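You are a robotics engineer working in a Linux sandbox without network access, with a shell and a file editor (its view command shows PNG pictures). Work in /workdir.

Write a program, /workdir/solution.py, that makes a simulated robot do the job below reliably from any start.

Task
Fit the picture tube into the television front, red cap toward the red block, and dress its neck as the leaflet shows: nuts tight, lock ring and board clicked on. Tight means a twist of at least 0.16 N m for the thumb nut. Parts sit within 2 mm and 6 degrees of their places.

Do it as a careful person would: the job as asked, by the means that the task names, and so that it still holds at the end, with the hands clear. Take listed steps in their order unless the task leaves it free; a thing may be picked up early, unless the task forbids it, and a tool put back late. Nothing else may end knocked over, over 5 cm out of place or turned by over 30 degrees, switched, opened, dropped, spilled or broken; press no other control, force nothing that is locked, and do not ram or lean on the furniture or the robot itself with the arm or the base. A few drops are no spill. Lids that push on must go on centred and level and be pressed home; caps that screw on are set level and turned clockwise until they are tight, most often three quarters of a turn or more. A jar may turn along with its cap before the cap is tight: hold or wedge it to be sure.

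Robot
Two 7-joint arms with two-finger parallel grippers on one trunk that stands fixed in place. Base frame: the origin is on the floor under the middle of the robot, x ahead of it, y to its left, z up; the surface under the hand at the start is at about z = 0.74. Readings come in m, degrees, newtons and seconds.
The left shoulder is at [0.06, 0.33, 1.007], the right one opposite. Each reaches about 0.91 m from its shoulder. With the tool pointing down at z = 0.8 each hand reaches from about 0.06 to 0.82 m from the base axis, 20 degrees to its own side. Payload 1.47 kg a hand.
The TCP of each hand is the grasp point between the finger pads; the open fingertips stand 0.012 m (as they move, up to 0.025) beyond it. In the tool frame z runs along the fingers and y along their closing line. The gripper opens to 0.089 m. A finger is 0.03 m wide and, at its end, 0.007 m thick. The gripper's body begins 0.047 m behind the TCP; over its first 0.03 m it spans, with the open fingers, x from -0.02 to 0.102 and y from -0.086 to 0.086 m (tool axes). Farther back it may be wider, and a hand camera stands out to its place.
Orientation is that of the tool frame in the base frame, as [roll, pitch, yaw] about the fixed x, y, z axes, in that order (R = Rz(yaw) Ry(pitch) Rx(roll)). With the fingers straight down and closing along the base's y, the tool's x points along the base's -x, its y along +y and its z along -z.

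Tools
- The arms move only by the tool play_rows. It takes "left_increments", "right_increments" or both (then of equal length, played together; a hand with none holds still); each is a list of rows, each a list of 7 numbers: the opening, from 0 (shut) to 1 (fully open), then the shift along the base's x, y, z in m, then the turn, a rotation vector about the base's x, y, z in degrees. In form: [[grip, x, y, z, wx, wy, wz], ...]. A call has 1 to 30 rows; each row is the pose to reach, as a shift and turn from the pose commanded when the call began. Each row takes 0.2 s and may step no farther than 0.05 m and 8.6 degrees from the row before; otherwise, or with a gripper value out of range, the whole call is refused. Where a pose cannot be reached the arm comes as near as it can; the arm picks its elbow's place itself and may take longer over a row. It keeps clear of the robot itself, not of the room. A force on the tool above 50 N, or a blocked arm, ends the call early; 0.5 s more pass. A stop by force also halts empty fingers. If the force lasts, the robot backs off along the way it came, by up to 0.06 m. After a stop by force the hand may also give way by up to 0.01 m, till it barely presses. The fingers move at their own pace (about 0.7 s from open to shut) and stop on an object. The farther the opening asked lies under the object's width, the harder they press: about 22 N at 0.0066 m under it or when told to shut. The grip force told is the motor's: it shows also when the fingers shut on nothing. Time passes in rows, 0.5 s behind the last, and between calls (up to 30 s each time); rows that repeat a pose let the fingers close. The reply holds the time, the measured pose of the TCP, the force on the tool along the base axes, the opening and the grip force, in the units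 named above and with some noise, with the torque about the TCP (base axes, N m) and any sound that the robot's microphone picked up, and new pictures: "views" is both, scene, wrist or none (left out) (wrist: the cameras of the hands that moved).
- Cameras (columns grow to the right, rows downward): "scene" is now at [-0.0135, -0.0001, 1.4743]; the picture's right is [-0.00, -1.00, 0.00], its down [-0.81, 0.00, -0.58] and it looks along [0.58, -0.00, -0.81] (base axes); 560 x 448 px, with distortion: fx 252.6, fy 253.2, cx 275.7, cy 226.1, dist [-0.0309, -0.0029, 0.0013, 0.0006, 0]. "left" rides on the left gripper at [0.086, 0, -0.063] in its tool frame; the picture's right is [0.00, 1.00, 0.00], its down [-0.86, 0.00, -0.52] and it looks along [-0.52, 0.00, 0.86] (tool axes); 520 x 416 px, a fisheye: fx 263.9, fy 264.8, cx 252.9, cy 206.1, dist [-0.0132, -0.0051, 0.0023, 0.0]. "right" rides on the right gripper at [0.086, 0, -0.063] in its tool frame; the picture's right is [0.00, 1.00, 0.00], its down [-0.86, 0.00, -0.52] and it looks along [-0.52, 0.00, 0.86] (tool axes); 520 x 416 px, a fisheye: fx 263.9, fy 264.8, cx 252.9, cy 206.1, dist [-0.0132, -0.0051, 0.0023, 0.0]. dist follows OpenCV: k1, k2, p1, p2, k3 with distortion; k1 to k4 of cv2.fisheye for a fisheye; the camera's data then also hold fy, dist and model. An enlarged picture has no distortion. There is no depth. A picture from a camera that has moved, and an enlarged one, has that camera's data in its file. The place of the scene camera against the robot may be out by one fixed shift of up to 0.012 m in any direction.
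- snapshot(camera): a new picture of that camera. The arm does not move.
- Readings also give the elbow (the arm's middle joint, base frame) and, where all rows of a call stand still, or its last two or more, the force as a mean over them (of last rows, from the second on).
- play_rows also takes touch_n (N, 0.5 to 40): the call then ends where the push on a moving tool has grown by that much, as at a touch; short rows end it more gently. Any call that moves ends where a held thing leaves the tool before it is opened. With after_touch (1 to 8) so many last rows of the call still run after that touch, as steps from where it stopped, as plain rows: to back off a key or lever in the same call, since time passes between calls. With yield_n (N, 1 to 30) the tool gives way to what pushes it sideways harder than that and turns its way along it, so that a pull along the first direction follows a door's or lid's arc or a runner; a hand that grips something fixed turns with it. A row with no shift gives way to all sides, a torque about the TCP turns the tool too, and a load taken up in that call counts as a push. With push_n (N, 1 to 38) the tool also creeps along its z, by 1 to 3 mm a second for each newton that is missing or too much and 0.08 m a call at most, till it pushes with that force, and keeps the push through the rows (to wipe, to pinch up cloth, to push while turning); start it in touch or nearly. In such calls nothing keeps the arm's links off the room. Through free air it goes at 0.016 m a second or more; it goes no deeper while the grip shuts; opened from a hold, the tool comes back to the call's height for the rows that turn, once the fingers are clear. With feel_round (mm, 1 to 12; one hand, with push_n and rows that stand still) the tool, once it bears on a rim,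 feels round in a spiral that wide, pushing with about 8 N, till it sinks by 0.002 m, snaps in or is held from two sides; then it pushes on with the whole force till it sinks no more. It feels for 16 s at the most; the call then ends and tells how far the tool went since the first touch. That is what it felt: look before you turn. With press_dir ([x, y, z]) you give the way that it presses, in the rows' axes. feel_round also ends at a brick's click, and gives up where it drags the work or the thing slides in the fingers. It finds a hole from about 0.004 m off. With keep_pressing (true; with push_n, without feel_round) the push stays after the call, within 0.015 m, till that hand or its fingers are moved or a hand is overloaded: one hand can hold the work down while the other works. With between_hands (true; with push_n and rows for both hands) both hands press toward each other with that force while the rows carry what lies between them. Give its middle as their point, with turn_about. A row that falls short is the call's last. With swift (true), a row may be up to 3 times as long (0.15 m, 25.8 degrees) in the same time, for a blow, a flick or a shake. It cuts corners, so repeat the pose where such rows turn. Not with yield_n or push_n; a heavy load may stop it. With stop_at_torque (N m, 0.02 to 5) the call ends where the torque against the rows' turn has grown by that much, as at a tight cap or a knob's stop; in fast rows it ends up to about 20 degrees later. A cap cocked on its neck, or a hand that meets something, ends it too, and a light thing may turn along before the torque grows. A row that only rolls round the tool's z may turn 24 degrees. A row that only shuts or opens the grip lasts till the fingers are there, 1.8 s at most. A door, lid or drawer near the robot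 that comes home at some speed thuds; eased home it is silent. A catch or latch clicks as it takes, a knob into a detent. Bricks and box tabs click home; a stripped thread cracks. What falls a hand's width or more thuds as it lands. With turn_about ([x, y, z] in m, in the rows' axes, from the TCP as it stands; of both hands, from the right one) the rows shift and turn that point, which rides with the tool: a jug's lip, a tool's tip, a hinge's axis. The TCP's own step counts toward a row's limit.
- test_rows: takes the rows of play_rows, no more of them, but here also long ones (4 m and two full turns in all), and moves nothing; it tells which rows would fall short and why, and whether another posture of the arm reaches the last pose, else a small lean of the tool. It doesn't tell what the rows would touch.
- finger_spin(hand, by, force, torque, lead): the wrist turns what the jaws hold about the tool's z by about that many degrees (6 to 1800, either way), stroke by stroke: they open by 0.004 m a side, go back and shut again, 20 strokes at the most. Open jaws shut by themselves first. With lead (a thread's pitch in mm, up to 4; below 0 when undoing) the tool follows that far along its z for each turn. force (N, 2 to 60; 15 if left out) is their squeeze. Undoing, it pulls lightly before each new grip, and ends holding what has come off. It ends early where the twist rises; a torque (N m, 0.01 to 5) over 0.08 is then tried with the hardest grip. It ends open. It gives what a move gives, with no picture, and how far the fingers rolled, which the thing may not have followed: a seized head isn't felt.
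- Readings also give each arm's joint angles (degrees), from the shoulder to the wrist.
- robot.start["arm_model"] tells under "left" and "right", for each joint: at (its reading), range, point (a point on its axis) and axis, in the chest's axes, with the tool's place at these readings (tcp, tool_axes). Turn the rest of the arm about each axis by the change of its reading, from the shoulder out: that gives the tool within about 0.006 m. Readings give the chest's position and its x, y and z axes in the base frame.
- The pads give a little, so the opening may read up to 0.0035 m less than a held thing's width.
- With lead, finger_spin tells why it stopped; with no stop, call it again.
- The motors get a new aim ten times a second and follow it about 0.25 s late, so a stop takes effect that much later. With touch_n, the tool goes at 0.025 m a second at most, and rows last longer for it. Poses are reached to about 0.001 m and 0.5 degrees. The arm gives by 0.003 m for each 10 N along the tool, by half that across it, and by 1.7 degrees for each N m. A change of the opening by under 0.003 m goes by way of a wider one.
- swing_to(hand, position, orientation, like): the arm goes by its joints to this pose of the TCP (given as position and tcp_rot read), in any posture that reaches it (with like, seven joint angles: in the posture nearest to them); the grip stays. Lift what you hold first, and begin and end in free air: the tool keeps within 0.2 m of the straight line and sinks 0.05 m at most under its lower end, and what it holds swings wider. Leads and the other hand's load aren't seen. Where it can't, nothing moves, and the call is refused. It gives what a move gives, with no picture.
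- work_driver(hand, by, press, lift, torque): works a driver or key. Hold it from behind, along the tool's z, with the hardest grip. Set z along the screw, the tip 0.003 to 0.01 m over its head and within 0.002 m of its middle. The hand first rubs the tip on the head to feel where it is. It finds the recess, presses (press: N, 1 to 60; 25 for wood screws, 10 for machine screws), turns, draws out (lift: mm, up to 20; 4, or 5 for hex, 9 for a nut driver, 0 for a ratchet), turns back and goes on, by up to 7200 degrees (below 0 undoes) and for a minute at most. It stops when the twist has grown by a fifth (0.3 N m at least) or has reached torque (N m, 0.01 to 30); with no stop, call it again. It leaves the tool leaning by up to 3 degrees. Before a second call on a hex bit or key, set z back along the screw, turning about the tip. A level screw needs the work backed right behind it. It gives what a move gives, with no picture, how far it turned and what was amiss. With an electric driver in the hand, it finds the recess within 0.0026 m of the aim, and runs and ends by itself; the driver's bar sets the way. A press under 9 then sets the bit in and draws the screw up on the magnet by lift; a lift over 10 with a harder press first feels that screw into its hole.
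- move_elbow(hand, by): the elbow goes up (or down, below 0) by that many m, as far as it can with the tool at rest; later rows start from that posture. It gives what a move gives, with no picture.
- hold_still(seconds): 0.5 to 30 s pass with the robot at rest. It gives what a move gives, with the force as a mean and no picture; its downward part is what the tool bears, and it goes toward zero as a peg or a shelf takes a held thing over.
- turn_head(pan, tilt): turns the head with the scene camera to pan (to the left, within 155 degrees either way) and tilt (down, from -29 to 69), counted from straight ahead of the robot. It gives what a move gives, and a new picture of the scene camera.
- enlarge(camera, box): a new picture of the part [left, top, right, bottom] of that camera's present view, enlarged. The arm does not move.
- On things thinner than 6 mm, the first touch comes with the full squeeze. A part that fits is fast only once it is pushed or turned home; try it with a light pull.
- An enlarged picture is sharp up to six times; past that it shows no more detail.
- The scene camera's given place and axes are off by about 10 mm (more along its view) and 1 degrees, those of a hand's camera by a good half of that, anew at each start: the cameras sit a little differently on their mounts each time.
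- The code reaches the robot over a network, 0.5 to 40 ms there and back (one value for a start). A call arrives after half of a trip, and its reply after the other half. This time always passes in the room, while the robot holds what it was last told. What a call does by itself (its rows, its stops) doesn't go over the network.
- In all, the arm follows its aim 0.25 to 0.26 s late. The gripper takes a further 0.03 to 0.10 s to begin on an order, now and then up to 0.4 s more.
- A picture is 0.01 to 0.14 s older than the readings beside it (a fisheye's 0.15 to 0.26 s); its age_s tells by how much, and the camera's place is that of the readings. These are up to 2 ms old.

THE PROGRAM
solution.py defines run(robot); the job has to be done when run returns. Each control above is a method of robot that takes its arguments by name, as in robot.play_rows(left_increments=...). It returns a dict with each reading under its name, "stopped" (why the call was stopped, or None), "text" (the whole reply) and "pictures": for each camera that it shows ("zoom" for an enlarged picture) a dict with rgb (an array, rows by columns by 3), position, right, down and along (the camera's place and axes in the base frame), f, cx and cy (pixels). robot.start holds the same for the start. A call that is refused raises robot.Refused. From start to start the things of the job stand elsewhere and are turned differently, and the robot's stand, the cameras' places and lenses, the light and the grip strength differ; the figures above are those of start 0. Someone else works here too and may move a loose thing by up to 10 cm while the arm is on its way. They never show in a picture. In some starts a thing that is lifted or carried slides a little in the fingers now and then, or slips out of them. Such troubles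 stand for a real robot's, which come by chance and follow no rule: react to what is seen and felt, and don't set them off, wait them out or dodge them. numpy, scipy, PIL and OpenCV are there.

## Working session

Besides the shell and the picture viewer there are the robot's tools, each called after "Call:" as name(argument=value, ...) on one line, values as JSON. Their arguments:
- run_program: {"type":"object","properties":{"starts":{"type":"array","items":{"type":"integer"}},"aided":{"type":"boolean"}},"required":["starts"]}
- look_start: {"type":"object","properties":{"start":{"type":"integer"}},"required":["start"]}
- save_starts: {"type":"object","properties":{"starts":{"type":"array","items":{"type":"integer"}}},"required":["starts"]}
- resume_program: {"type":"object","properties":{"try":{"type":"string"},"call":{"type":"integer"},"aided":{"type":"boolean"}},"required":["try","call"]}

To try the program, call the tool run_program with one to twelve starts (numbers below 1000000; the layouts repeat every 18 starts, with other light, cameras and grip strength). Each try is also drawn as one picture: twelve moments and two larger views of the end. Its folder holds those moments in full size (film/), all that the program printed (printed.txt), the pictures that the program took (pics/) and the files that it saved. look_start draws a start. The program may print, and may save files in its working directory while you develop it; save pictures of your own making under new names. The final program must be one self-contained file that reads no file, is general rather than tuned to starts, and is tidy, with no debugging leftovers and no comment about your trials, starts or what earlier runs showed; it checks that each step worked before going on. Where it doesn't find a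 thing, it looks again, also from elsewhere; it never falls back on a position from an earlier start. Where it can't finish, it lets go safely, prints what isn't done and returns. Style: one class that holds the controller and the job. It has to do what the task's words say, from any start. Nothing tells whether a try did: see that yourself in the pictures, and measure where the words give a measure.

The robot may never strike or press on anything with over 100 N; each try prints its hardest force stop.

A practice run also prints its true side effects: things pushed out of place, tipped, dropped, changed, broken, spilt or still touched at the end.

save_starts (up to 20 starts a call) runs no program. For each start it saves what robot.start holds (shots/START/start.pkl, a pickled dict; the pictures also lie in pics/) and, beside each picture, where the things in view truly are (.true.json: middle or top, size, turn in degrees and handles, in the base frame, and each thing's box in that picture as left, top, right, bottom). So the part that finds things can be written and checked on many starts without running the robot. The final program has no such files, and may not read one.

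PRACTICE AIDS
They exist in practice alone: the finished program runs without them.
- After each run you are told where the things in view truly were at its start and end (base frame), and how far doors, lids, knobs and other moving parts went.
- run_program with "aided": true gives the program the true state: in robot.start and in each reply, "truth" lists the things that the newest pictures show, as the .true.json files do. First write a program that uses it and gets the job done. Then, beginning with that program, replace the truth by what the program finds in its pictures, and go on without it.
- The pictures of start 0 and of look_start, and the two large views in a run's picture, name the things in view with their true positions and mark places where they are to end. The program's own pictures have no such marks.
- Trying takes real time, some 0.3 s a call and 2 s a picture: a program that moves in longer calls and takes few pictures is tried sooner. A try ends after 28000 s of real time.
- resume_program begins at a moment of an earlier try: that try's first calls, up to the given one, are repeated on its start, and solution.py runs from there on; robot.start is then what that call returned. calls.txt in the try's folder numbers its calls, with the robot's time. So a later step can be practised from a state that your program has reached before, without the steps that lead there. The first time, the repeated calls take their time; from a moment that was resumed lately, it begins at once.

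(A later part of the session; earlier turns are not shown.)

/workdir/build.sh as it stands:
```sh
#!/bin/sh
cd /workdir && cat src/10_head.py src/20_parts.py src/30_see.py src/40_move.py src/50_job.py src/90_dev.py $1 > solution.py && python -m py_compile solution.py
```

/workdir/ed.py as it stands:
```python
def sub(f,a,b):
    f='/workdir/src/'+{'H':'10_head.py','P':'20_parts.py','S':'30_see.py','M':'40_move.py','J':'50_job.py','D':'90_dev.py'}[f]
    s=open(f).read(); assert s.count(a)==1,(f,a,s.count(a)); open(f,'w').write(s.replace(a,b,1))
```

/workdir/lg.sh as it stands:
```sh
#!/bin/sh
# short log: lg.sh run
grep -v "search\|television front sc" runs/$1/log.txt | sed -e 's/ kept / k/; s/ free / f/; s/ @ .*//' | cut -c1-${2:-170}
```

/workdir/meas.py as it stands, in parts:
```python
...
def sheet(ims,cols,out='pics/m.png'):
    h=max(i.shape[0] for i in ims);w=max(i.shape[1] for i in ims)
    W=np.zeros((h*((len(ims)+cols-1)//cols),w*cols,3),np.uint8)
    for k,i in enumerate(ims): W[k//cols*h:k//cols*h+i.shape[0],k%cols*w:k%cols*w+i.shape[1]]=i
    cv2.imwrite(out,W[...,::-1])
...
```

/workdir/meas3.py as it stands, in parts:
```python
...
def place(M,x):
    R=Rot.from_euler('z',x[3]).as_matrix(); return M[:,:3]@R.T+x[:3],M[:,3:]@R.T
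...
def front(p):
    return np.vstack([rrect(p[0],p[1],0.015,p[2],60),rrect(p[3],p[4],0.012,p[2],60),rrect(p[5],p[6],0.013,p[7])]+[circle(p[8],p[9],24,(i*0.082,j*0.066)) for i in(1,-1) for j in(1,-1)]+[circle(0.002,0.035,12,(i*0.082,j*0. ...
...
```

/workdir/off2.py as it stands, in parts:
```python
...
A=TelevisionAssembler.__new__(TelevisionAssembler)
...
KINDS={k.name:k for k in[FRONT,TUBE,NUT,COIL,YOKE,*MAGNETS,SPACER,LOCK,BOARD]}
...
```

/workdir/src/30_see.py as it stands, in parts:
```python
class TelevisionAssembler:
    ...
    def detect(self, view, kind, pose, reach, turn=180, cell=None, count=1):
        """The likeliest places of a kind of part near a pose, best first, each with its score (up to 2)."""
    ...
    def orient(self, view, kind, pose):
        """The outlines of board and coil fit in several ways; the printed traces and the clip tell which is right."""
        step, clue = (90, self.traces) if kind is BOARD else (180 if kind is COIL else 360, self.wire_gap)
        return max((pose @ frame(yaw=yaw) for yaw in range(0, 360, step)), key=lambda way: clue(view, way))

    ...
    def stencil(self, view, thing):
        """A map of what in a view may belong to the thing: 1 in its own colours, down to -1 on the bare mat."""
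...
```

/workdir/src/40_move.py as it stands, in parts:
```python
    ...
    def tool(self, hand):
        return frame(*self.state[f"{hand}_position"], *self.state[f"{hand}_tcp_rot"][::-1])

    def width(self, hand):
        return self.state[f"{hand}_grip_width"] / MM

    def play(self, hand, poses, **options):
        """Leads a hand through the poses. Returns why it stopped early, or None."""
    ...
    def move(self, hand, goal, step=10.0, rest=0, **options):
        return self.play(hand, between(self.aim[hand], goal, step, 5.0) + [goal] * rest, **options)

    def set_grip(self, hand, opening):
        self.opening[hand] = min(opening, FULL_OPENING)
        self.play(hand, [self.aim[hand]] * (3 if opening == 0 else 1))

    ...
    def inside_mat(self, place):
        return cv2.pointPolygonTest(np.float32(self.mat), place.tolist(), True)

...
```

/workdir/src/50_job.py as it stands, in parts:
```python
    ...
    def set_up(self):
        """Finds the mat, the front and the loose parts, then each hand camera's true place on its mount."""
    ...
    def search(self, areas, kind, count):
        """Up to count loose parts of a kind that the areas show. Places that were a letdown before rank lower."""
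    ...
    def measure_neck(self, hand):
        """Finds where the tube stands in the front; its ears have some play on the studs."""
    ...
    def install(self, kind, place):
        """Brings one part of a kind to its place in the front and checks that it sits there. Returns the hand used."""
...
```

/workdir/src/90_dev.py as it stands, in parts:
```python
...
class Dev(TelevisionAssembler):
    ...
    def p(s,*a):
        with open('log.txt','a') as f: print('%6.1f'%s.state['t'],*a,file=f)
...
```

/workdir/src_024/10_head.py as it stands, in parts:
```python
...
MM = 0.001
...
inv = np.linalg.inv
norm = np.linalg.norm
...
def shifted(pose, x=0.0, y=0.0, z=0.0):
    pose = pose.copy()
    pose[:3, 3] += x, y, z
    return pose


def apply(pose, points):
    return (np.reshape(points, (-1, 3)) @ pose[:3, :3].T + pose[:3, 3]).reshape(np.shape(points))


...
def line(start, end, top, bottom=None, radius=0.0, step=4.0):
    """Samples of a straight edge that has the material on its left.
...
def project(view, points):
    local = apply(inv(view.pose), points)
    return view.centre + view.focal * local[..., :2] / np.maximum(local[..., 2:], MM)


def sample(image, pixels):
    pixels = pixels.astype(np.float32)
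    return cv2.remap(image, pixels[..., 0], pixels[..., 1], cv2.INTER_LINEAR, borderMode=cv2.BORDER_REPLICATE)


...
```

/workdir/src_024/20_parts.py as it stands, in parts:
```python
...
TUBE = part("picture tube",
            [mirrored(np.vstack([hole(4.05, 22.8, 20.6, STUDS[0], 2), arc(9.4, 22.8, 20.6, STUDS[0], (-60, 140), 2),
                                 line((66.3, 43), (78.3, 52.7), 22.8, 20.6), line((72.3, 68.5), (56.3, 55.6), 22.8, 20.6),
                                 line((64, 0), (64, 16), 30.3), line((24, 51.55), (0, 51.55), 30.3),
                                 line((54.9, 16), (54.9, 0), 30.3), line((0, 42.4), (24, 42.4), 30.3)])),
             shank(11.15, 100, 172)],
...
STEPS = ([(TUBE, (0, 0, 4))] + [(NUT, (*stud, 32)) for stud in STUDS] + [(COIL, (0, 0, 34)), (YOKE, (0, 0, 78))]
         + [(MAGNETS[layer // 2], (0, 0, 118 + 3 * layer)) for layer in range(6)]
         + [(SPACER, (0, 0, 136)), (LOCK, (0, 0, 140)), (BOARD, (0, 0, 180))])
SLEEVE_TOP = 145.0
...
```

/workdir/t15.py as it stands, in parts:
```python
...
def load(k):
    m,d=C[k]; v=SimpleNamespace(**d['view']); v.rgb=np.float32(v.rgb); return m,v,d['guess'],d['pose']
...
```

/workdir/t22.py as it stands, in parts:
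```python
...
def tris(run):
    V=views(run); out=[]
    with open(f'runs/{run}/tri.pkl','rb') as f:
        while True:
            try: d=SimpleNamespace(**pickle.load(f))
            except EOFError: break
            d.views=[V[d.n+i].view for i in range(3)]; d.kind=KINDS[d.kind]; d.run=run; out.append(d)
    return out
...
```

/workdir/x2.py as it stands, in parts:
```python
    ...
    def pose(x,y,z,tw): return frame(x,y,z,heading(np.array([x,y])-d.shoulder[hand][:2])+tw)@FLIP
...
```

View /workdir/pics/m.png

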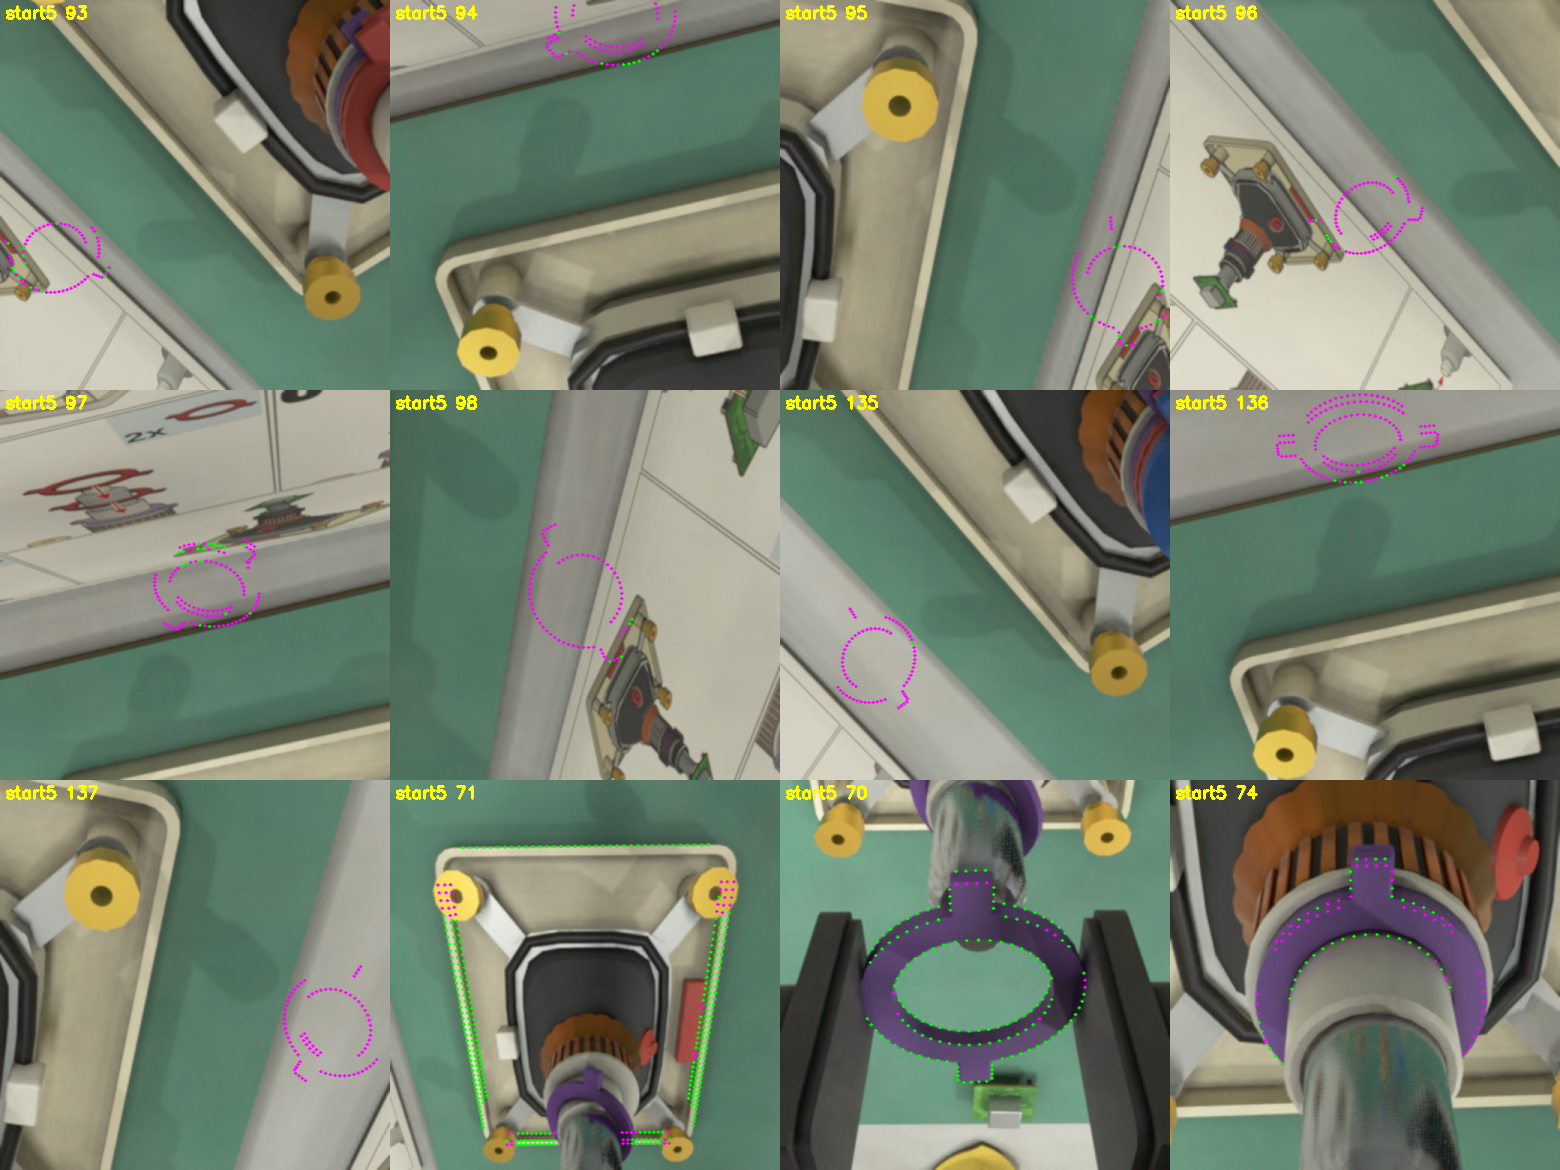

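```bash
cd /workdir; for r in runs/0[12]*/; do grep -H -A4 "insert thumb nut left [2-9]\|insert thumb nut left 1\.[5-9]" $r/log.txt 2>/dev/null | grep "insert\|load change\|DROP\|set_down" | sed 's/runs.//; s/\/*log.txt//' | cut -c1-130; done | head -40; cat t22.py
```

```text
018_start22: 339.1   insert thumb nut left 2.20 clicked False
018_start22- 341.7   load change (0.03 0.01 -0.00 y0.8 t0.0) w 23.1 F 22.0
018_start22- 347.5   insert thumb nut left -0.20 clicked False
018_start31: 163.5   insert thumb nut left 1.87 clicked False
018_start31- 166.4   load change (-0.01 0.00 0.00 y-0.1 t0.0) w 21.0 F 27.9
018_start31- 172.3   insert thumb nut left 0.07 clicked False
021_start48: 523.8   insert thumb nut left 1.90 drop 0.0 clicked False F [0.1, 0.4, -0.5]
021_start48- 525.5   load change (-0.90 0.58 -0.00 y14.6 t0.0) w 21.3 F 27.3
021_start48- 533.5   insert thumb nut left -0.70 drop 0.0 clicked False F [0.0, 0.4, -0.7]
021_start52: 621.1   insert thumb nut left 2.10 drop 0.0 clicked False F [0.5, 1.1, -0.1]
021_start52- 622.8   load change (-0.01 -0.03 -0.00 y-0.1 t0.0) w 22.7 F 23.5
021_start52- 629.6   insert thumb nut left -0.60 drop 0.0 clicked False F [0.4, -0.3, -2.2]
021_start52: 793.5   insert thumb nut left 2.00 drop 0.0 clicked False F [-0.4, 0.4, 0.1]
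021_start52- 795.2   load change (0.47 -0.30 0.85 y-5.4 t0.5) w 21.2 F 23.4
021_start52- 802.3   insert thumb nut left 0.25 drop 0.0 clicked False F [0.2, -0.2, 0.2]
021_start64: 352.3   insert thumb nut left 1.78 drop 0.0 clicked False F [0.1, 0.3, -0.4]
021_start64- 354.1   load change (0.00 -0.19 0.00 y1.3 t0.0) w 21.5 F 25.1
021_start64- 361.6   insert thumb nut left -0.61 drop 0.0 clicked False F [0.4, -0.1, -0.8]
024_start0: 435.8   insert thumb nut left 2.10 drop 0.0 clicked False F [-0.1, 0.4, 0.1]
024_start0- 437.5   load change (0.04 -0.01 0.00 y-0.1 t0.0) w 22.9 F 21.9
024_start0- 443.9   insert thumb nut left -0.10 drop 0.0 clicked False F [0.4, -0.4, -1.8]
026_start73: 290.2   insert thumb nut left 1.59 drop 0.0 clicked False F [-0.5, -0.8, 0.5]
026_start73- 291.9   load change (-0.16 0.23 -0.00 y0.4 t0.0) w 21.1 F 26.8
026_start73- 299.1   insert thumb nut left -0.91 drop 0.0 clicked False F [-0.2, 1.1, -0.4]
026_start78: 442.3   insert thumb nut left 1.56 drop 0.0 clicked False F [-0.2, -0.3, -0.5]
026_start78- 444.0   load change (-0.37 0.04 0.00 y-8.9 t0.0) w 21.1 F 28.3
026_start78: 450.5   insert thumb nut left 2.36 drop 0.0 clicked False F [-0.5, 1.0, -0.4]
026_start78- 452.2   load change (0.19 -0.00 0.00 y0.7 t0.0) w 21.1 F 28.0
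026_start78- 458.1   insert thumb nut left 0.36 drop 0.0 clicked False F [-0.7, -0.8, -1.7]
027_start5: 391.7   insert thumb nut left 5.15 drop 0.0 clicked False F [-0.5, -0.5, 0.5]
027_start5- 393.5   load change (-0.02 0.01 -5.11 y-0.7 t0.2) w 23.1 F 27.3
027_start5- 400.2   insert thumb nut left 0.54 drop 0.0 clicked False F [-0.6, 0.2, 0.8]
027_start6: 409.8   insert thumb nut left 5.09 drop 0.0 clicked False F [1.0, -1.1, 1.5]
027_start6- 411.4   load change (0.16 0.32 -5.26 y31.5 t1.2) w 21.2 F 20.3
027_start6: 420.4   insert thumb nut left 4.24 drop 0.0 clicked False F [-1.6, 0.7, -5.4]
027_start6- 422.1   load change (0.65 -0.25 -0.00 y0.7 t0.0) w 21.2 F 19.8
from off2 import *
from off2 import _d,_r
KINDS['peg']=PEG
def tris(run):
    V=views(run); out=[]
    with open(f'runs/{run}/tri.pkl','rb') as f:
        while True:
            try: d=SimpleNamespace(**pickle.load(f))
            except EOFError: break
            d.views=[V[d.n+i].view for i in range(3)]; d.kind=KINDS[d.kind]; d.run=run; out.append(d)
    return out
def overlay(d,pose,W=260):
    ims=[]
    for v in d.views:
        p=apply(pose,np.array([0,0,d.kind.height/2*MM])); c=project(v,p); w=int((max(d.kind.radius,d.kind.height/2)*1.3+8)*MM*v.focal/norm(v.pose[:3,3]-p))*2
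        im=cv2.resize(cv2.getRectSubPix(np.uint8(255*(v.rgb/255)**.7),(w,w),tuple(map(float,c))),(W,W))
        for q in project(v,apply(pose,d.kind.body[::2]*MM)): cv2.circle(im,tuple(np.int32(((q-c)*W/w+W/2-.5)*16).tolist()),10,(255,0,255),-1,cv2.LINE_AA,4)
        cv2.putText(im,'%s %d'%(d.run[9:],d.n),(3,14),0,.5,(255,255,0),1); ims.append(im)
    return ims
def redo(d):
    A.mat=getattr(d,"mat",np.array([[.28,-.43],[.28,.5],[.75,.5],[.75,-.43]])); A.front=d.front; A.standing=lambda t:[(KINDS[k],p) for k,p in d.standing]; res=[]
    A.note_triangulation=lambda vs,t,p,s:res.extend([p,s])
    t=time.time(); A.triangulate(d.views,SimpleNamespace(kind=d.kind,pose=d.guess)); pose,score=res
    print(d.run,d.n,d.kind.name,'%.2f'%score,'mid',apply(pose,np.array([0,0,d.kind.height/2*MM]))*1000,'slant %.0f'%np.degrees(np.arccos(pose[2,2])),'dir %.0f'%heading(pose[:,2]),'low %.1f'%((apply(pose,d.kind.body*MM)[:,2].min()-A.front[2,3])/MM),'%.1fs'%(time.time()-t))
    return pose
if __name__=='__main__':
    ims=[]
    for run in sys.argv[3:]:
        for d in tris(run):
            if any(k in d.kind.name for k in sys.argv[2].split(',')): ims+=overlay(d,redo(d) if sys.argv[1]=='r' else d.pose)
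    sheet(ims,6)
```

```bash
cd /workdir; cat > t26.py <<'EOF'
import re,glob,collections
S=collections.defaultdict(list)
for f in sorted(glob.glob('runs/0[12]*/log.txt')):
    L=open(f).read().split('\n')
    for a,b in zip(L,L[1:]):
        m=re.search(r'see#(\d+) (.*?) sc ([\d.]+) kept .*?\) ([\d.]+) free .*?\) ([\d.]+)',a)
        if m and 'load change' not in b and 'PLACED' not in b and 'front' not in m[2]: S[m[2]].append((float(m[3]),max(float(m[4]),float(m[5])),f[5:-8],m[1]))
for k,v in S.items():
    v=sorted(x for x in v if x[1]>0.6); print(k,len(v),' '.join('%.2f/%.2f(%s#%s)'%(x[0],x[1],x[2].replace('start',''),x[3]) for x in v[:6]))
EOF
python t26.py; cat > t27.py <<'EOF'
from t22 import *
import glob,os
for r in sorted(glob.glob('runs/02[3467]*/tri.pkl')):
    run=r.split('/')[1]; line=[]
    for d in tris(run):
        A.front=d.front; A.standing=lambda t:[(KINDS[k],p) for k,p in d.standing]; th=SimpleNamespace(kind=d.kind,pose=d.guess)
        own=[np.mean(sample(A.stencil(v,th),project(v,apply(d.pose,d.kind.body*MM))[None])>0.85) for v in d.views]
        line.append('%s#%d %.2f'%(d.kind.name[:3],d.n,np.mean(own)))
    print(run,' '.join(line))
EOF
python t27.py
```

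```text
picture tube 45 1.00/0.95(026_78#11) 1.00/0.96(022_6#11) 1.00/0.96(023_12#11) 1.00/0.97(027_6#11) 1.01/0.96(018_21#11) 1.01/0.96(023_3#11)
thumb nut 124 0.92/1.00(026_78#25) 1.10/1.00(026_78#34) 1.27/1.00(021_48#23) 1.33/0.67(024_17#48) 1.38/0.63(024_0#32) 1.38/0.68(024_17#34)
coil 35 1.04/0.61(018_31#39) 1.07/0.72(020_43#37) 1.15/0.72(020_43#35) 1.17/0.62(020_43#36) 1.19/0.62(018_22#36) 1.29/0.91(018_21#34)
yoke 20 0.89/0.94(018_21#47) 1.05/0.86(024_17#18) 1.05/0.91(024_17#78) 1.06/0.90(021_48#46) 1.10/0.81(026_77#44) 1.10/0.88(022_6#20)
purple ring 41 0.81/1.00(027_5#75) 1.19/0.62(026_78#72) 1.32/0.78(026_78#73) 1.58/0.99(024_17#82) 1.61/0.95(024_0#81) 1.70/0.90(018_21#60)
red ring 29 0.70/0.95(027_5#111) 1.06/0.98(024_17#99) 1.53/0.82(022_6#30) 1.78/0.96(026_77#62) 1.79/0.96(018_22#54) 1.79/0.99(022_9#26)
blue ring 25 1.39/0.66(022_6#32) 1.72/0.85(018_21#99) 1.73/0.99(021_52#83) 1.73/1.00(024_17#118) 1.74/0.95(021_52#78) 1.75/0.97(018_21#86)
spacer 20 1.13/0.87(026_73#72) 1.59/0.97(022_9#29) 1.66/1.00(024_17#122) 1.86/0.98(018_21#105) 1.86/1.00(021_52#87) 1.88/0.94(018_22#74)
lock ring 18 1.33/0.90(023_12#23) 1.35/0.95(022_6#22) 1.39/0.89(026_77#78) 1.42/0.92(021_52#91) 1.53/0.90(018_21#109) 1.54/0.92(023_3#26)
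board 16 1.28/0.77(020_43#93) 1.29/0.91(026_74#102) 1.35/0.95(022_9#15) 1.36/0.83(026_74#103) 1.37/0.77(018_22#82) 1.40/0.96(021_52#95)
023_start12 thu#28 0.81 thu#31 0.77 thu#34 0.78 thu#37 0.78 loc#40 0.89 yok#43 0.00 pur#46 0.59 pur#49 0.47 red#52 0.69 red#55 0.66 spa#58 0.89
023_start3 thu#31 0.75 thu#34 0.74 thu#37 0.74 thu#40 0.75 loc#43 0.85 yok#46 0.00 pur#49 0.62 pur#52 0.59 red#55 0.67 red#58 0.65 spa#61 0.77
024_start0 thu#23 0.66 thu#33 0.79 thu#36 0.63 thu#39 0.78 thu#53 0.63 thu#56 0.79 yok#71 0.94 yok#74 0.92 pur#82 0.50 pur#85 0.42
024_start17 thu#23 0.60 thu#35 0.76 thu#38 0.65 thu#41 0.80 thu#49 0.74 thu#52 0.64 thu#55 0.76 yok#72 0.92 yok#75 0.93 pur#83 0.48 pur#86 0.49 red#100 0.67 red#103 0.53 spa#123 0.79 spa#126 0.71
026_start73 spa#73 0.77 spa#76 0.68
026_start74 yok#43 0.94 loc#80 0.82 loc#83 0.76 loc#86 0.72 loc#89 0.86 loc#92 0.86 loc#95 0.85
026_start78 yok#47 0.97 pur#63 0.27 pur#66 0.36 pur#69 0.34 pur#74 0.43 pur#77 0.43 pur#80 0.45 pur#83 0.46
027_start5 thu#19 0.75 thu#22 0.70 thu#25 0.75 red#84 0.00 red#93 0.01 red#96 0.01 red#99 0.02 red#102 0.02 red#105 0.02 red#108 0.02 blu#126 0.00 blu#135 0.00 blu#138 0.00 blu#141 0.00 blu#144 0.00 blu#147 0.00 blu#150 0.00 blu#154 0.00 blu#157 0.72 blu#161 0.00
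027_start6 thu#18 0.69 thu#21 0.60 thu#24 0.72 thu#52 0.76 thu#55 0.49 thu#58 0.73
```

```bash
cd /workdir; ./lg.sh 026_start74 200 | sed -n '/===== lock/,/===== board/p' | cut -c1-170; ./lg.sh 026_start73 200 | sed -n '/===== spacer/,/===== lock/p' | cut -c1-170; python t22.py s lock,spacer 026_start74 026_start73
```

```text
1138.1 ===== lock ring (0, 0, 140)
1164.9   TRI#80 lock ring 0.92 734.9 104.3 766.6 y101.2 t84.3 slant 96 low -0.3
1164.9   righting ('left', 'cost 24.4', '737.3 104.9 780.8 y10.0 t15.0', 'tw 28', 'w 37.8', 'end -21') 0.3s
1168.8   elbow left [ 22  53 -30  38  23  92 103] > [ 22  53 -30  38  23  92 103] 
1205.5   TRI#83 lock ring 0.97 735.1 105.3 766.6 y-86.3 t86.9 slant 93 low 0.2
1205.5   righting ('left', 'cost 28.3', '737.5 106.2 781.5 y0.0 t0.0', 'tw 18', 'w 38.8', 'end -3') 0.3s
1242.6   TRI#86 lock ring 0.95 766.2 105.4 768.7 y59.0 t72.2 slant 108 low 0.0
1242.6   righting ('left', 'cost 24.9', '753.0 109.4 780.0 y-20.0 t30.0', 'tw -2', 'w 38.8', 'end -12') 0.3s
1281.7   TRI#89 lock ring 0.98 771.3 106.0 765.6 y56.6 t88.1 slant 88 low -0.0
1281.7   righting ('left', 'cost 25.7', '761.0 107.8 780.7 y-10.0 t15.0', 'tw 8', 'w 37.6', 'end -17') 0.4s
1322.8   TRI#92 lock ring 0.99 772.7 105.3 765.8 y73.0 t89.3 slant 89 low 0.1
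1322.8   righting ('left', 'cost 30.7', '762.4 107.1 780.7 y-10.0 t15.0', 'tw 8', 'w 37.5', 'end -16') 0.5s
1363.8   TRI#95 lock ring 0.99 773.6 105.2 765.7 y7.7 t89.1 slant 89 low -0.0
1363.8   righting ('left', 'cost 31.0', '766.4 106.5 783.1 y-10.0 t30.0', 'tw 8', 'w 37.6', 'end -31') 0.5s
1388.0 plan lock ring right cost 0.54 tw 33>18 lean 0  0.1s
1393.2   see#98 lock ring sc 1.61 k(-2.51 17.79 0.00 y0.0 t0.0) 0.96 f(0.09 0.03 0.16 y0.0 t0.1) 0.96 
1393.2 plan lock ring right cost 0.03 tw 30>18 lean 0  0.1s
1410.1   see#99 lock ring sc 1.36 k(-1.26 -0.43 -0.00 y-0.0 t0.0) 0.51 f(0.53 0.19 0.76 y0.0 t0.6) 0.88 
1410.1   load change (-1.26 -0.43 -0.00 y0.0 t0.0) w 35.1 F 27.9
1422.5   insert lock ring left -0.49 drop 0.0 clicked True F [-2.4, -2.5, 8.5]
1426.5   see#101 lock ring sc 1.11 k(-0.04 -0.53 0.00 y-0.0 t0.0) 0.93 f(0.59 0.02 0.15 y-0.2 t1.6) 0.88 
1426.5   PLACED (-0.04 -0.53 0.00 y-0.0 t0.0)
1426.5 ===== board (0, 0, 180)
1073.6 ===== spacer (0, 0, 136)
1073.6 plan spacer right cost 0.08 tw 50>55 lean 0  0.1s
1079.9   see#70 spacer sc 1.90 k(-4.90 5.44 0.00 y0.0 t0.0) 1.00 f(-0.04 -0.06 -0.08 y-0.0 t0.3) 1.00 
1079.9 plan spacer right cost 0.07 tw 49>55 lean 0  0.1s
1097.8   see#71 spacer sc 0.59 k(-0.79 1.32 0.01 y-0.0 t0.0) 0.20 f(0.87 10.59 6.71 y-0.4 t8.6) 0.27 FREE
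1097.8   set_down w 38.2
1110.7   set down at 514.6 -240.1 754.8 y0.0 t0.0 tw 48 tilt 0 [10.1, 12.9, 1.1, 129.1, -0.6, 38.4, -48.1]
1110.7 plan spacer right cost 1.24 tw 19>25 lean 0  0.1s
1113.3   see#72 spacer sc 1.13 k(-0.83 -2.58 0.00 y0.0 t0.0) 0.33 f(-1.11 -1.03 -0.13 y-1.8 t19.8) 0.87 FREE
1132.5   TRI#73 spacer 0.99 512.2 -244.1 754.8 y-128.1 t21.8 slant 22 low 0.7
1132.5   righting ('right', 'cost 6.7', '508.5 -248.6 775.8 y50.0 t15.0', 'tw 40', 'w 39.0', 'end 7') 2.0s
1152.2   set_down w 35.8
1153.1   elbow right [  2   5   6 139  23  24 -61] > [  2   5   6 139  23  24 -61] 
1163.7   set down at 581.3 -256.9 746.9 y0.0 t0.0 tw -8 tilt 7 [14.2, 27.6, -7.2, 106.4, 5.0, 52.9, 4.5]
1181.5   TRI#76 spacer 1.00 581.9 -257.8 747.4 y-116.4 t1.6 slant 2 low 0.0
1181.5 plan spacer right cost 0.17 tw 26>25 lean 0  0.1s
1189.0   see#79 spacer sc 1.88 k(-0.59 0.24 0.00 y0.0 t0.0) 0.99 f(0.46 -0.24 -0.72 y0.0 t0.2) 0.99 
1189.0 plan spacer right cost 0.00 tw 26>25 lean 0  0.1s
1206.2   see#80 spacer sc 1.41 k(2.35 -2.17 -0.00 y-0.0 t0.0) 0.47 f(-0.73 1.45 1.67 y-0.1 t4.9) 0.98 FREE
1206.2   load change (1.62 -0.72 1.67 y-0.1 t4.9) w 37.3 F 27.1
1216.7   insert spacer left 0.05 drop 4.7 clicked False F [0.6, 0.1, 0.8]
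1220.3   see#82 spacer sc 1.22 k(-0.09 0.53 0.00 y0.0 t0.0) 0.96 f(0.51 -0.32 -1.09 y-0.0 t0.7) 0.95 
1220.3   PLACED (-0.09 0.53 0.00 y0.0 t0.0)
1220.3 ===== lock ring (0, 0, 140)
```

View /workdir/pics/m.png

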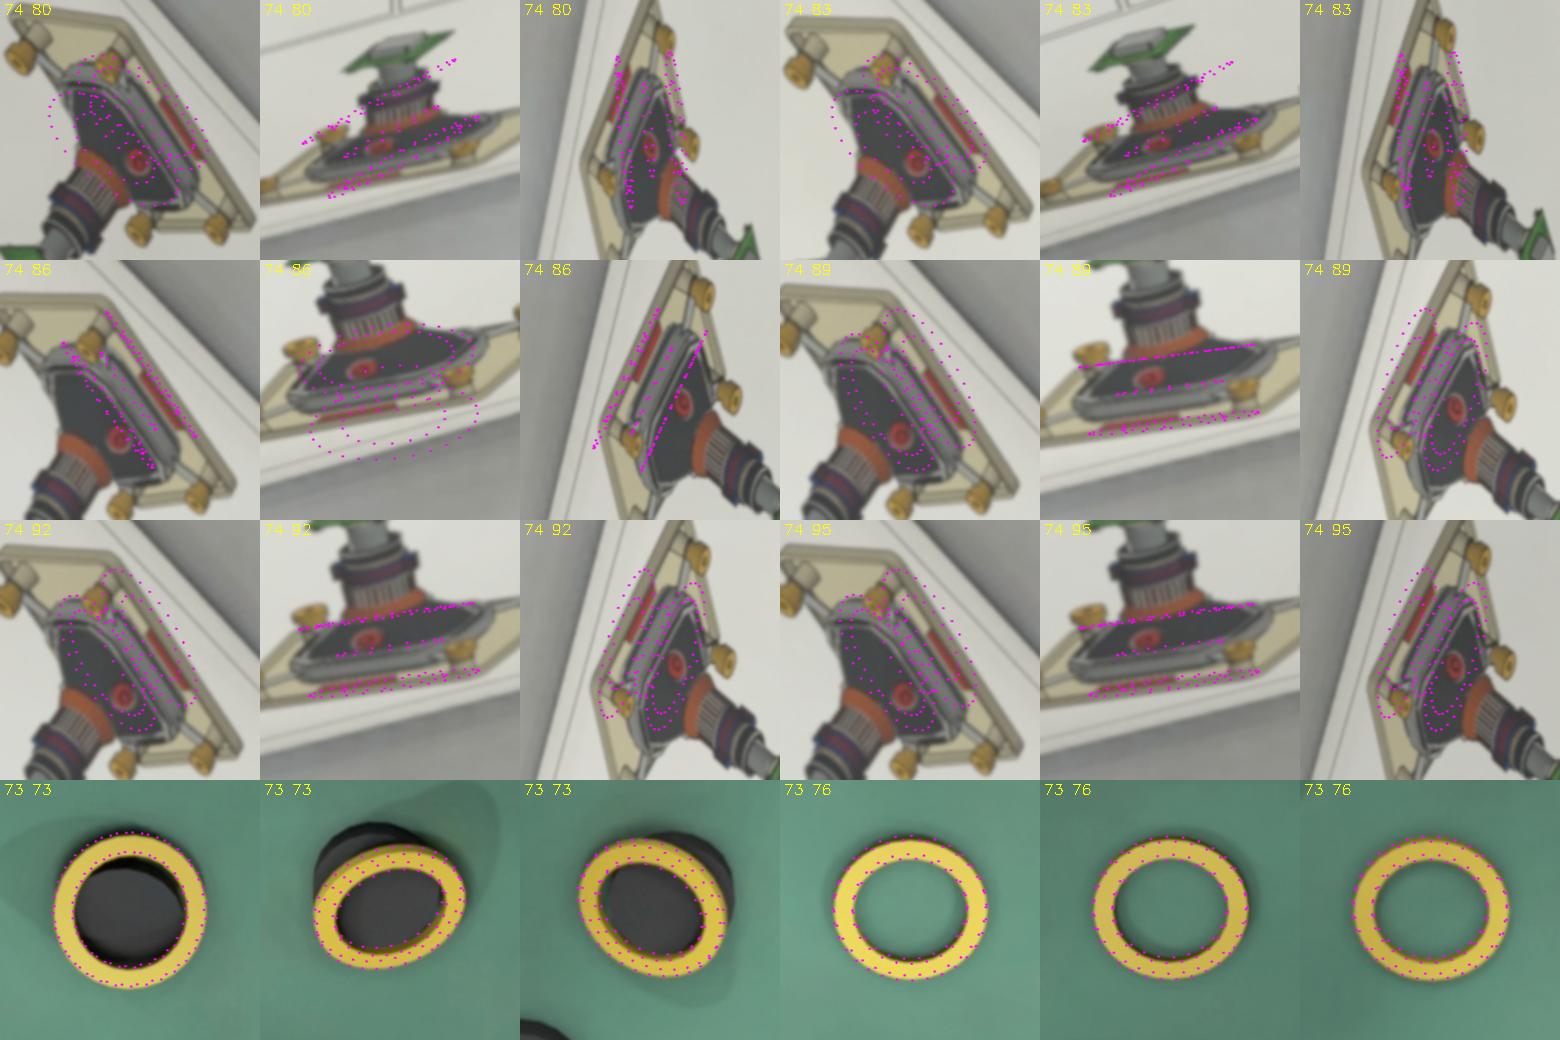

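```bash
cd /workdir; grep "search lock" runs/026_start74/log.txt | cut -c1-200; awk '$1>1164 && $1<1250' runs/026_start74/moves.txt | grep -v "n2 " | cut -c1-135 | head -24; python - <<'EOF'
import cv2,glob,numpy as np
from meas import sheet
ims=[]
for r in ['026_start73','026_start74','026_start77','021_start48','021_start52','020_start43']:
    f=sorted(glob.glob(f'runs/{r}/top_*.jpg'),key=lambda s:int(s.split('_')[-1][:-4]))[0]
    im=cv2.imread(f)[...,::-1]; im=cv2.resize(im,None,fx=780/im.shape[1],fy=780/im.shape[1],interpolation=cv2.INTER_AREA); ims.append(np.ascontiguousarray(im))
sheet(ims,2)
EOF
```

```text
  15.3   search lock ring 1.11 828 130
1388.0   search lock ring 1.25 392 -347 | 0.91 660 93 | 0.83 464 -271 | 0.82 464 -342 | 0.82 384 -271 | 0.68 382 -126
1176.5 left n33  at 737.5 106.1 837.2 y10.2 t15.2 err [0.2 1.2 1.5] F [0.5, 0.9, 0.1] M [-0.02, 0.03, -0.02] w 47.7 J 34 49 -20 74 8 47
1177.7 left n32 {'touch_n': 4.0} at 737.9 105.6 836.8 y10.3 t15.2 err [ 0.6  0.7 56. ] F [-0.5, -0.2, 1.0] M [-0.01, 0.0, 0.05] w 47.7 
1179.2 left n3  at 737.0 104.9 836.8 y10.4 t15.1 err [-0.9 -0.7  0. ] F [0.1, 0.1, 0.1] M [0.0, -0.02, 0.04] w 0.1 J 33 49 -19 74 9 47 
1180.3 left n1  at 737.0 104.9 836.7 y10.4 t15.1 err [-0.9 -0.7 -0.1] F [0.0, 0.3, -0.2] M [-0.03, 0.03, -0.01] w 53.8 J 33 49 -19 74 9
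1181.9 left n5  at 737.0 105.0 836.7 y10.4 t15.1 err [-0.9 -0.6 -0.1] F [-0.1, 0.4, -0.5] M [0.0, 0.02, 0.0] w 53.8 J 33 49 -19 74 9 47
1191.0 left n40  at 681.1 64.8 985.7 y-133.6 t0.3 err [-1.2 -0.8 -1.2] F [0.5, -0.3, 0.2] M [-0.01, 0.0, 0.0] w 88.7 J 21 50 6 40 -5 90
1197.6 left n25  at 699.8 113.7 986.3 y-18.5 t0.5 err [-1.4 -1.9 -0.6] F [0.2, 0.1, 0.2] M [-0.05, -0.01, 0.0] w 88.7 J 24 49 -13 42 10
1204.5 left n27  at 715.6 165.4 986.1 y96.4 t0.3 err [-0.6 -1.5 -0.8] F [0.6, -0.4, 0.0] M [-0.01, 0.01, -0.06] w 88.7 J 25 51 -27 42 2
1215.0 left n31  at 737.2 105.3 831.2 y0.0 t0.4 err [-0.3 -0.9 -1.5] F [0.1, -0.5, 0.7] M [0.0, -0.05, 0.0] w 48.7 J 23 64 -13 42 12 75
1216.1 left n30 {'touch_n': 4.0} at 737.1 105.2 830.7 y0.0 t0.4 err [-0.4 -1.  49.2] F [0.0, 0.6, 0.5] M [-0.01, -0.01, 0.0] w 48.7 J 2
1217.7 left n3  at 737.3 105.1 830.7 y0.0 t0.4 err [ 0.2 -0.1  0. ] F [1.1, 0.7, -0.3] M [0.01, 0.0, -0.03] w 0.0 J 23 64 -13 41 12 75 
1218.8 left n1  at 737.3 105.1 830.7 y0.0 t0.4 err [ 0.2 -0.1  0. ] F [-0.6, 0.1, 0.2] M [0.04, 0.0, -0.02] w 53.9 J 23 64 -13 41 12 75
1220.3 left n5  at 737.2 104.9 833.4 y0.0 t0.4 err [ 0.1 -0.3  0.7] F [0.3, 0.0, -0.4] M [-0.02, -0.03, 0.0] w 54.2 J 23 64 -13 41 12 7
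1228.2 left n34  at 682.1 66.5 987.1 y-133.6 t0.2 err [-0.5 -0.   0.2] F [-0.9, 0.4, 1.0] M [-0.02, -0.04, 0.02] w 88.8 J 20 49 7 41 -6
1234.7 left n25  at 701.2 116.2 986.3 y-18.7 t0.1 err [-0.3 -0.3 -0.6] F [0.0, 0.4, 0.3] M [0.0, 0.04, 0.01] w 88.8 J 21 50 -8 40 6 90 
1241.7 left n27  at 716.1 170.0 987.6 y96.4 t0.2 err [-0.3  2.1  0.7] F [-0.8, -0.7, 0.4] M [0.0, -0.04, 0.0] w 88.8 J 24 51 -26 41 20 
```

View /workdir/pics/m.png

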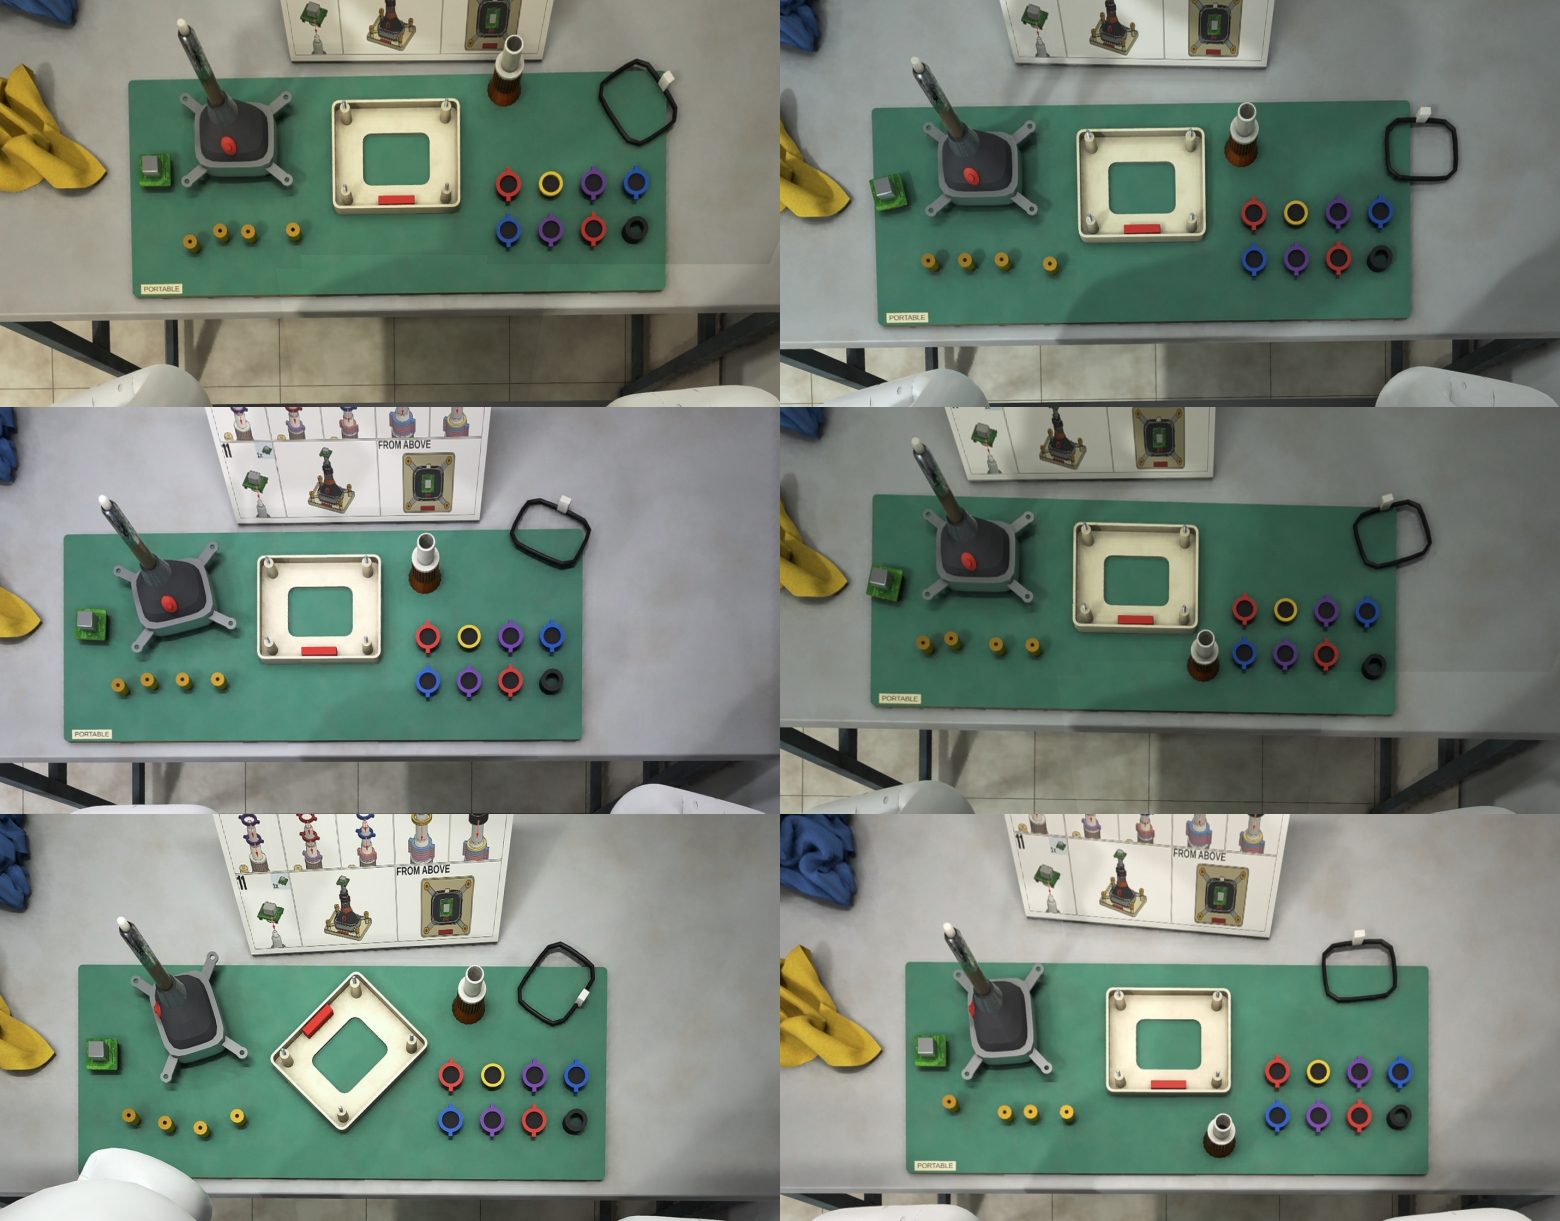

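```bash
cd /workdir; cat > e.py <<'EOF'
from ed import sub
sub('M','''    def on_mat(self, kind, place):''','''    def at_leaflet(self, pose):
        """Whether a pose lies behind the mat, where the leaflet stands with its pictures of the parts."""
        ahead, aside = pose[:2, 3] - self.mat.mean(0)
        return ahead > 0 and abs(aside) < 0.3 and self.inside_mat(pose[:2, 3]) < -0.005

    def on_mat(self, kind, place):''')
sub('J','''            for pose, score in self.detect(view, shape, level, reach, count=count + len(doubts)):
                score -= sum(doubt for place, doubt in doubts
                             if norm(project(view, pose[:3, 3]) - project(view, place[:3, 3])) < 18)
                hits.append((self.orient(view, kind, pose), score))
''','''            for pose, score in self.detect(view, shape, level, reach, count=count + len(doubts) + 8):
                score -= sum(doubt for place, doubt in doubts
                             if norm(project(view, pose[:3, 3]) - project(view, place[:3, 3])) < 18)
                if not self.at_leaflet(pose):
                    hits.append((self.orient(view, kind, pose), score))
''')
sub('J','''            if pose is None:
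                break
            thing.pose, thing.upright''','''            if pose is None or self.at_leaflet(pose):
                break
            thing.pose, thing.upright''')
sub('S','''        return pose if scores[0] > 0.48 else None''','''        outline = apply(pose, kind.body[None] * MM)
        coloured = np.mean([sample(stencil, project(view, outline)) > 0.85 for stencil, view in zip(stencils, views)])
        return pose if scores[0] > 0.48 and coloured > 0.15 else None''')
sub('S','''        return pose if (share > 0.42 if expected else score > 0.7 and share > least_share) else None''',
'''        recognised = score > (0.9 if kind.rest else 0.7) and share > least_share
        return pose if (share > 0.42 if expected else recognised) else None''')
sub('J','''                # A ring comes to rest in its seat, or else on top of the yoke's sleeve.
                thing.pose = self.front @ seats[0]
                thing.pose[2, 3] += misses % 2 * (SLEEVE_TOP * MM - seats[0][2, 3])
''','''                # A ring comes to rest in its seat, or else hangs aslant from the top of the yoke's sleeve.
                thing.pose = shifted(self.front @ seats[0], z=misses % 2 * ((SLEEVE_TOP - 8) * MM - seats[0][2, 3]))
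''')
EOF
python e.py; ./build.sh; python off2.py 390 026_start73:71 026_start73:80 027_start5:90 026_start74:99; grep -h "search" runs/02[0146]*/log.txt | awk '$1<30' | awk '{k=$3" "$4; n=0; s=""; for(i=4;i<=NF;i++) if($i ~ /^[0-9]\.[0-9][0-9]$/) s=$i; a[k]=a[k]" "s} END{for(k in a) print k, a[k]}' | grep -v "^[a-z]* [0-9]" | cut -c1-200;  grep -h "search \(coil\|yoke\|board\|spacer\)" runs/02[0146]*/log.txt | awk '$1<30 {a[$3]=a[$3]" "$4} END{for(k in a) print k, a[k]}'
```

```text
red ring  1.77 1.79 1.76 1.73 1.75 1.74 1.77 1.74 1.73 1.71 1.80 1.79
television front  1.51 1.55 1.53 1.60 1.56 1.52 1.63 1.57 1.48 1.48 1.59 1.59
lock ring  1.42 1.28 1.12 1.39 1.41 1.26 1.24 1.20 1.26 1.11 1.25 1.26
picture tube  1.35 1.45 1.35 1.38 1.26 1.36 1.44 1.42 1.32 1.27 1.37 1.41
blue ring  1.73 1.72 1.71 1.73 1.67 1.72 1.74 1.74 1.68 1.68 1.75 1.75
thumb nut  1.75 1.72 1.71 1.73 1.74 1.71 1.73 1.71 1.72 1.72 1.72 1.71
purple ring  1.74 1.77 1.74 1.72 1.69 1.72 1.74 1.74 1.69 1.67 1.75 1.75
spacer  1.83 1.87 1.87 1.85 1.66 1.85 1.86 1.81 1.81 1.81 1.80 1.86
yoke  1.10 1.30 1.18 1.23 1.18 1.30 1.25 1.27 1.26 1.23 1.25 1.24
board  1.57 1.54 1.40 1.59 1.48 1.44 1.63 1.57 1.46 1.45 1.53 1.52
coil  1.73 1.64 1.65 1.70 1.62 1.64 1.60 1.75 1.51 1.55 1.71 1.52
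```

View /workdir/pics/m.png

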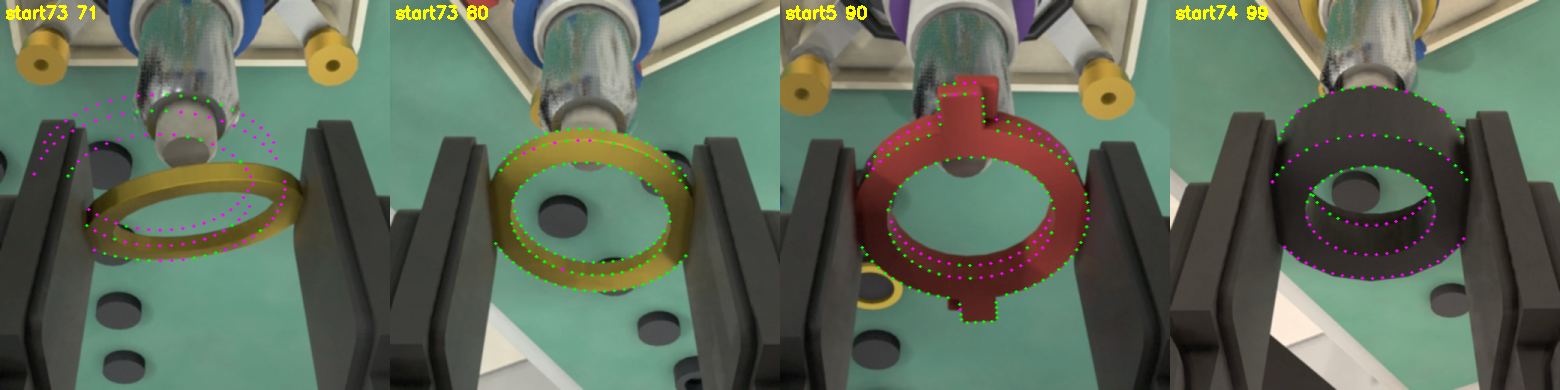

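```bash
cd /workdir; cat > x6.py <<'EOF'

def ONLY(d):
    d.set_up(); d.install(TUBE,(0,0,4)); d.measure_neck(d.busy); d.set_up=lambda:None
    d.todo=[STEPS[6],STEPS[7],STEPS[8],STEPS[14],STEPS[15]]
    odd=d.front[1,3]>0.12
    faults={4:(165,2.5,0) if odd else (165,0,2.5),3:(199,0,0),2:(199,0,0) if odd else (165,1,0),1:(192,0,0) if odd else (199,0,0)}
    plain=d.descend; ins=d.insert; flag=[]
    def insert(seat):
        flag[:]=[faults.pop(len(d.todo))] if len(d.todo) in faults else []
        return ins(seat)
    def descend(hand,goals,force):
        if not flag: return plain(hand,goals,force)
        level,x,y=flag.pop(); kind=d.load.thing.kind
        now=((inv(d.front)@d.tool(hand)@d.load.pose)[2,3])/MM
        d.move(hand,shifted(d.aim[hand],z=(level-now)*MM),3.); d.move(hand,shifted(d.aim[hand],x=x*MM,y=y*MM),3.)
        d.set_grip(hand,kind.width+6); d.play(hand,[d.aim[hand]]*2); d.set_grip(hand,0)
        d.p('DROPPED',kind.name,level,'w %.1f'%d.width(hand)); return True
    d.insert=insert; d.descend=descend
    find=d.find
    def limited(kind):
        if d.state['t']>900: raise RuntimeError('enough')
        return find(kind)
    d.find=limited
EOF
./build.sh x6.py
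```

```text
(no output)
```

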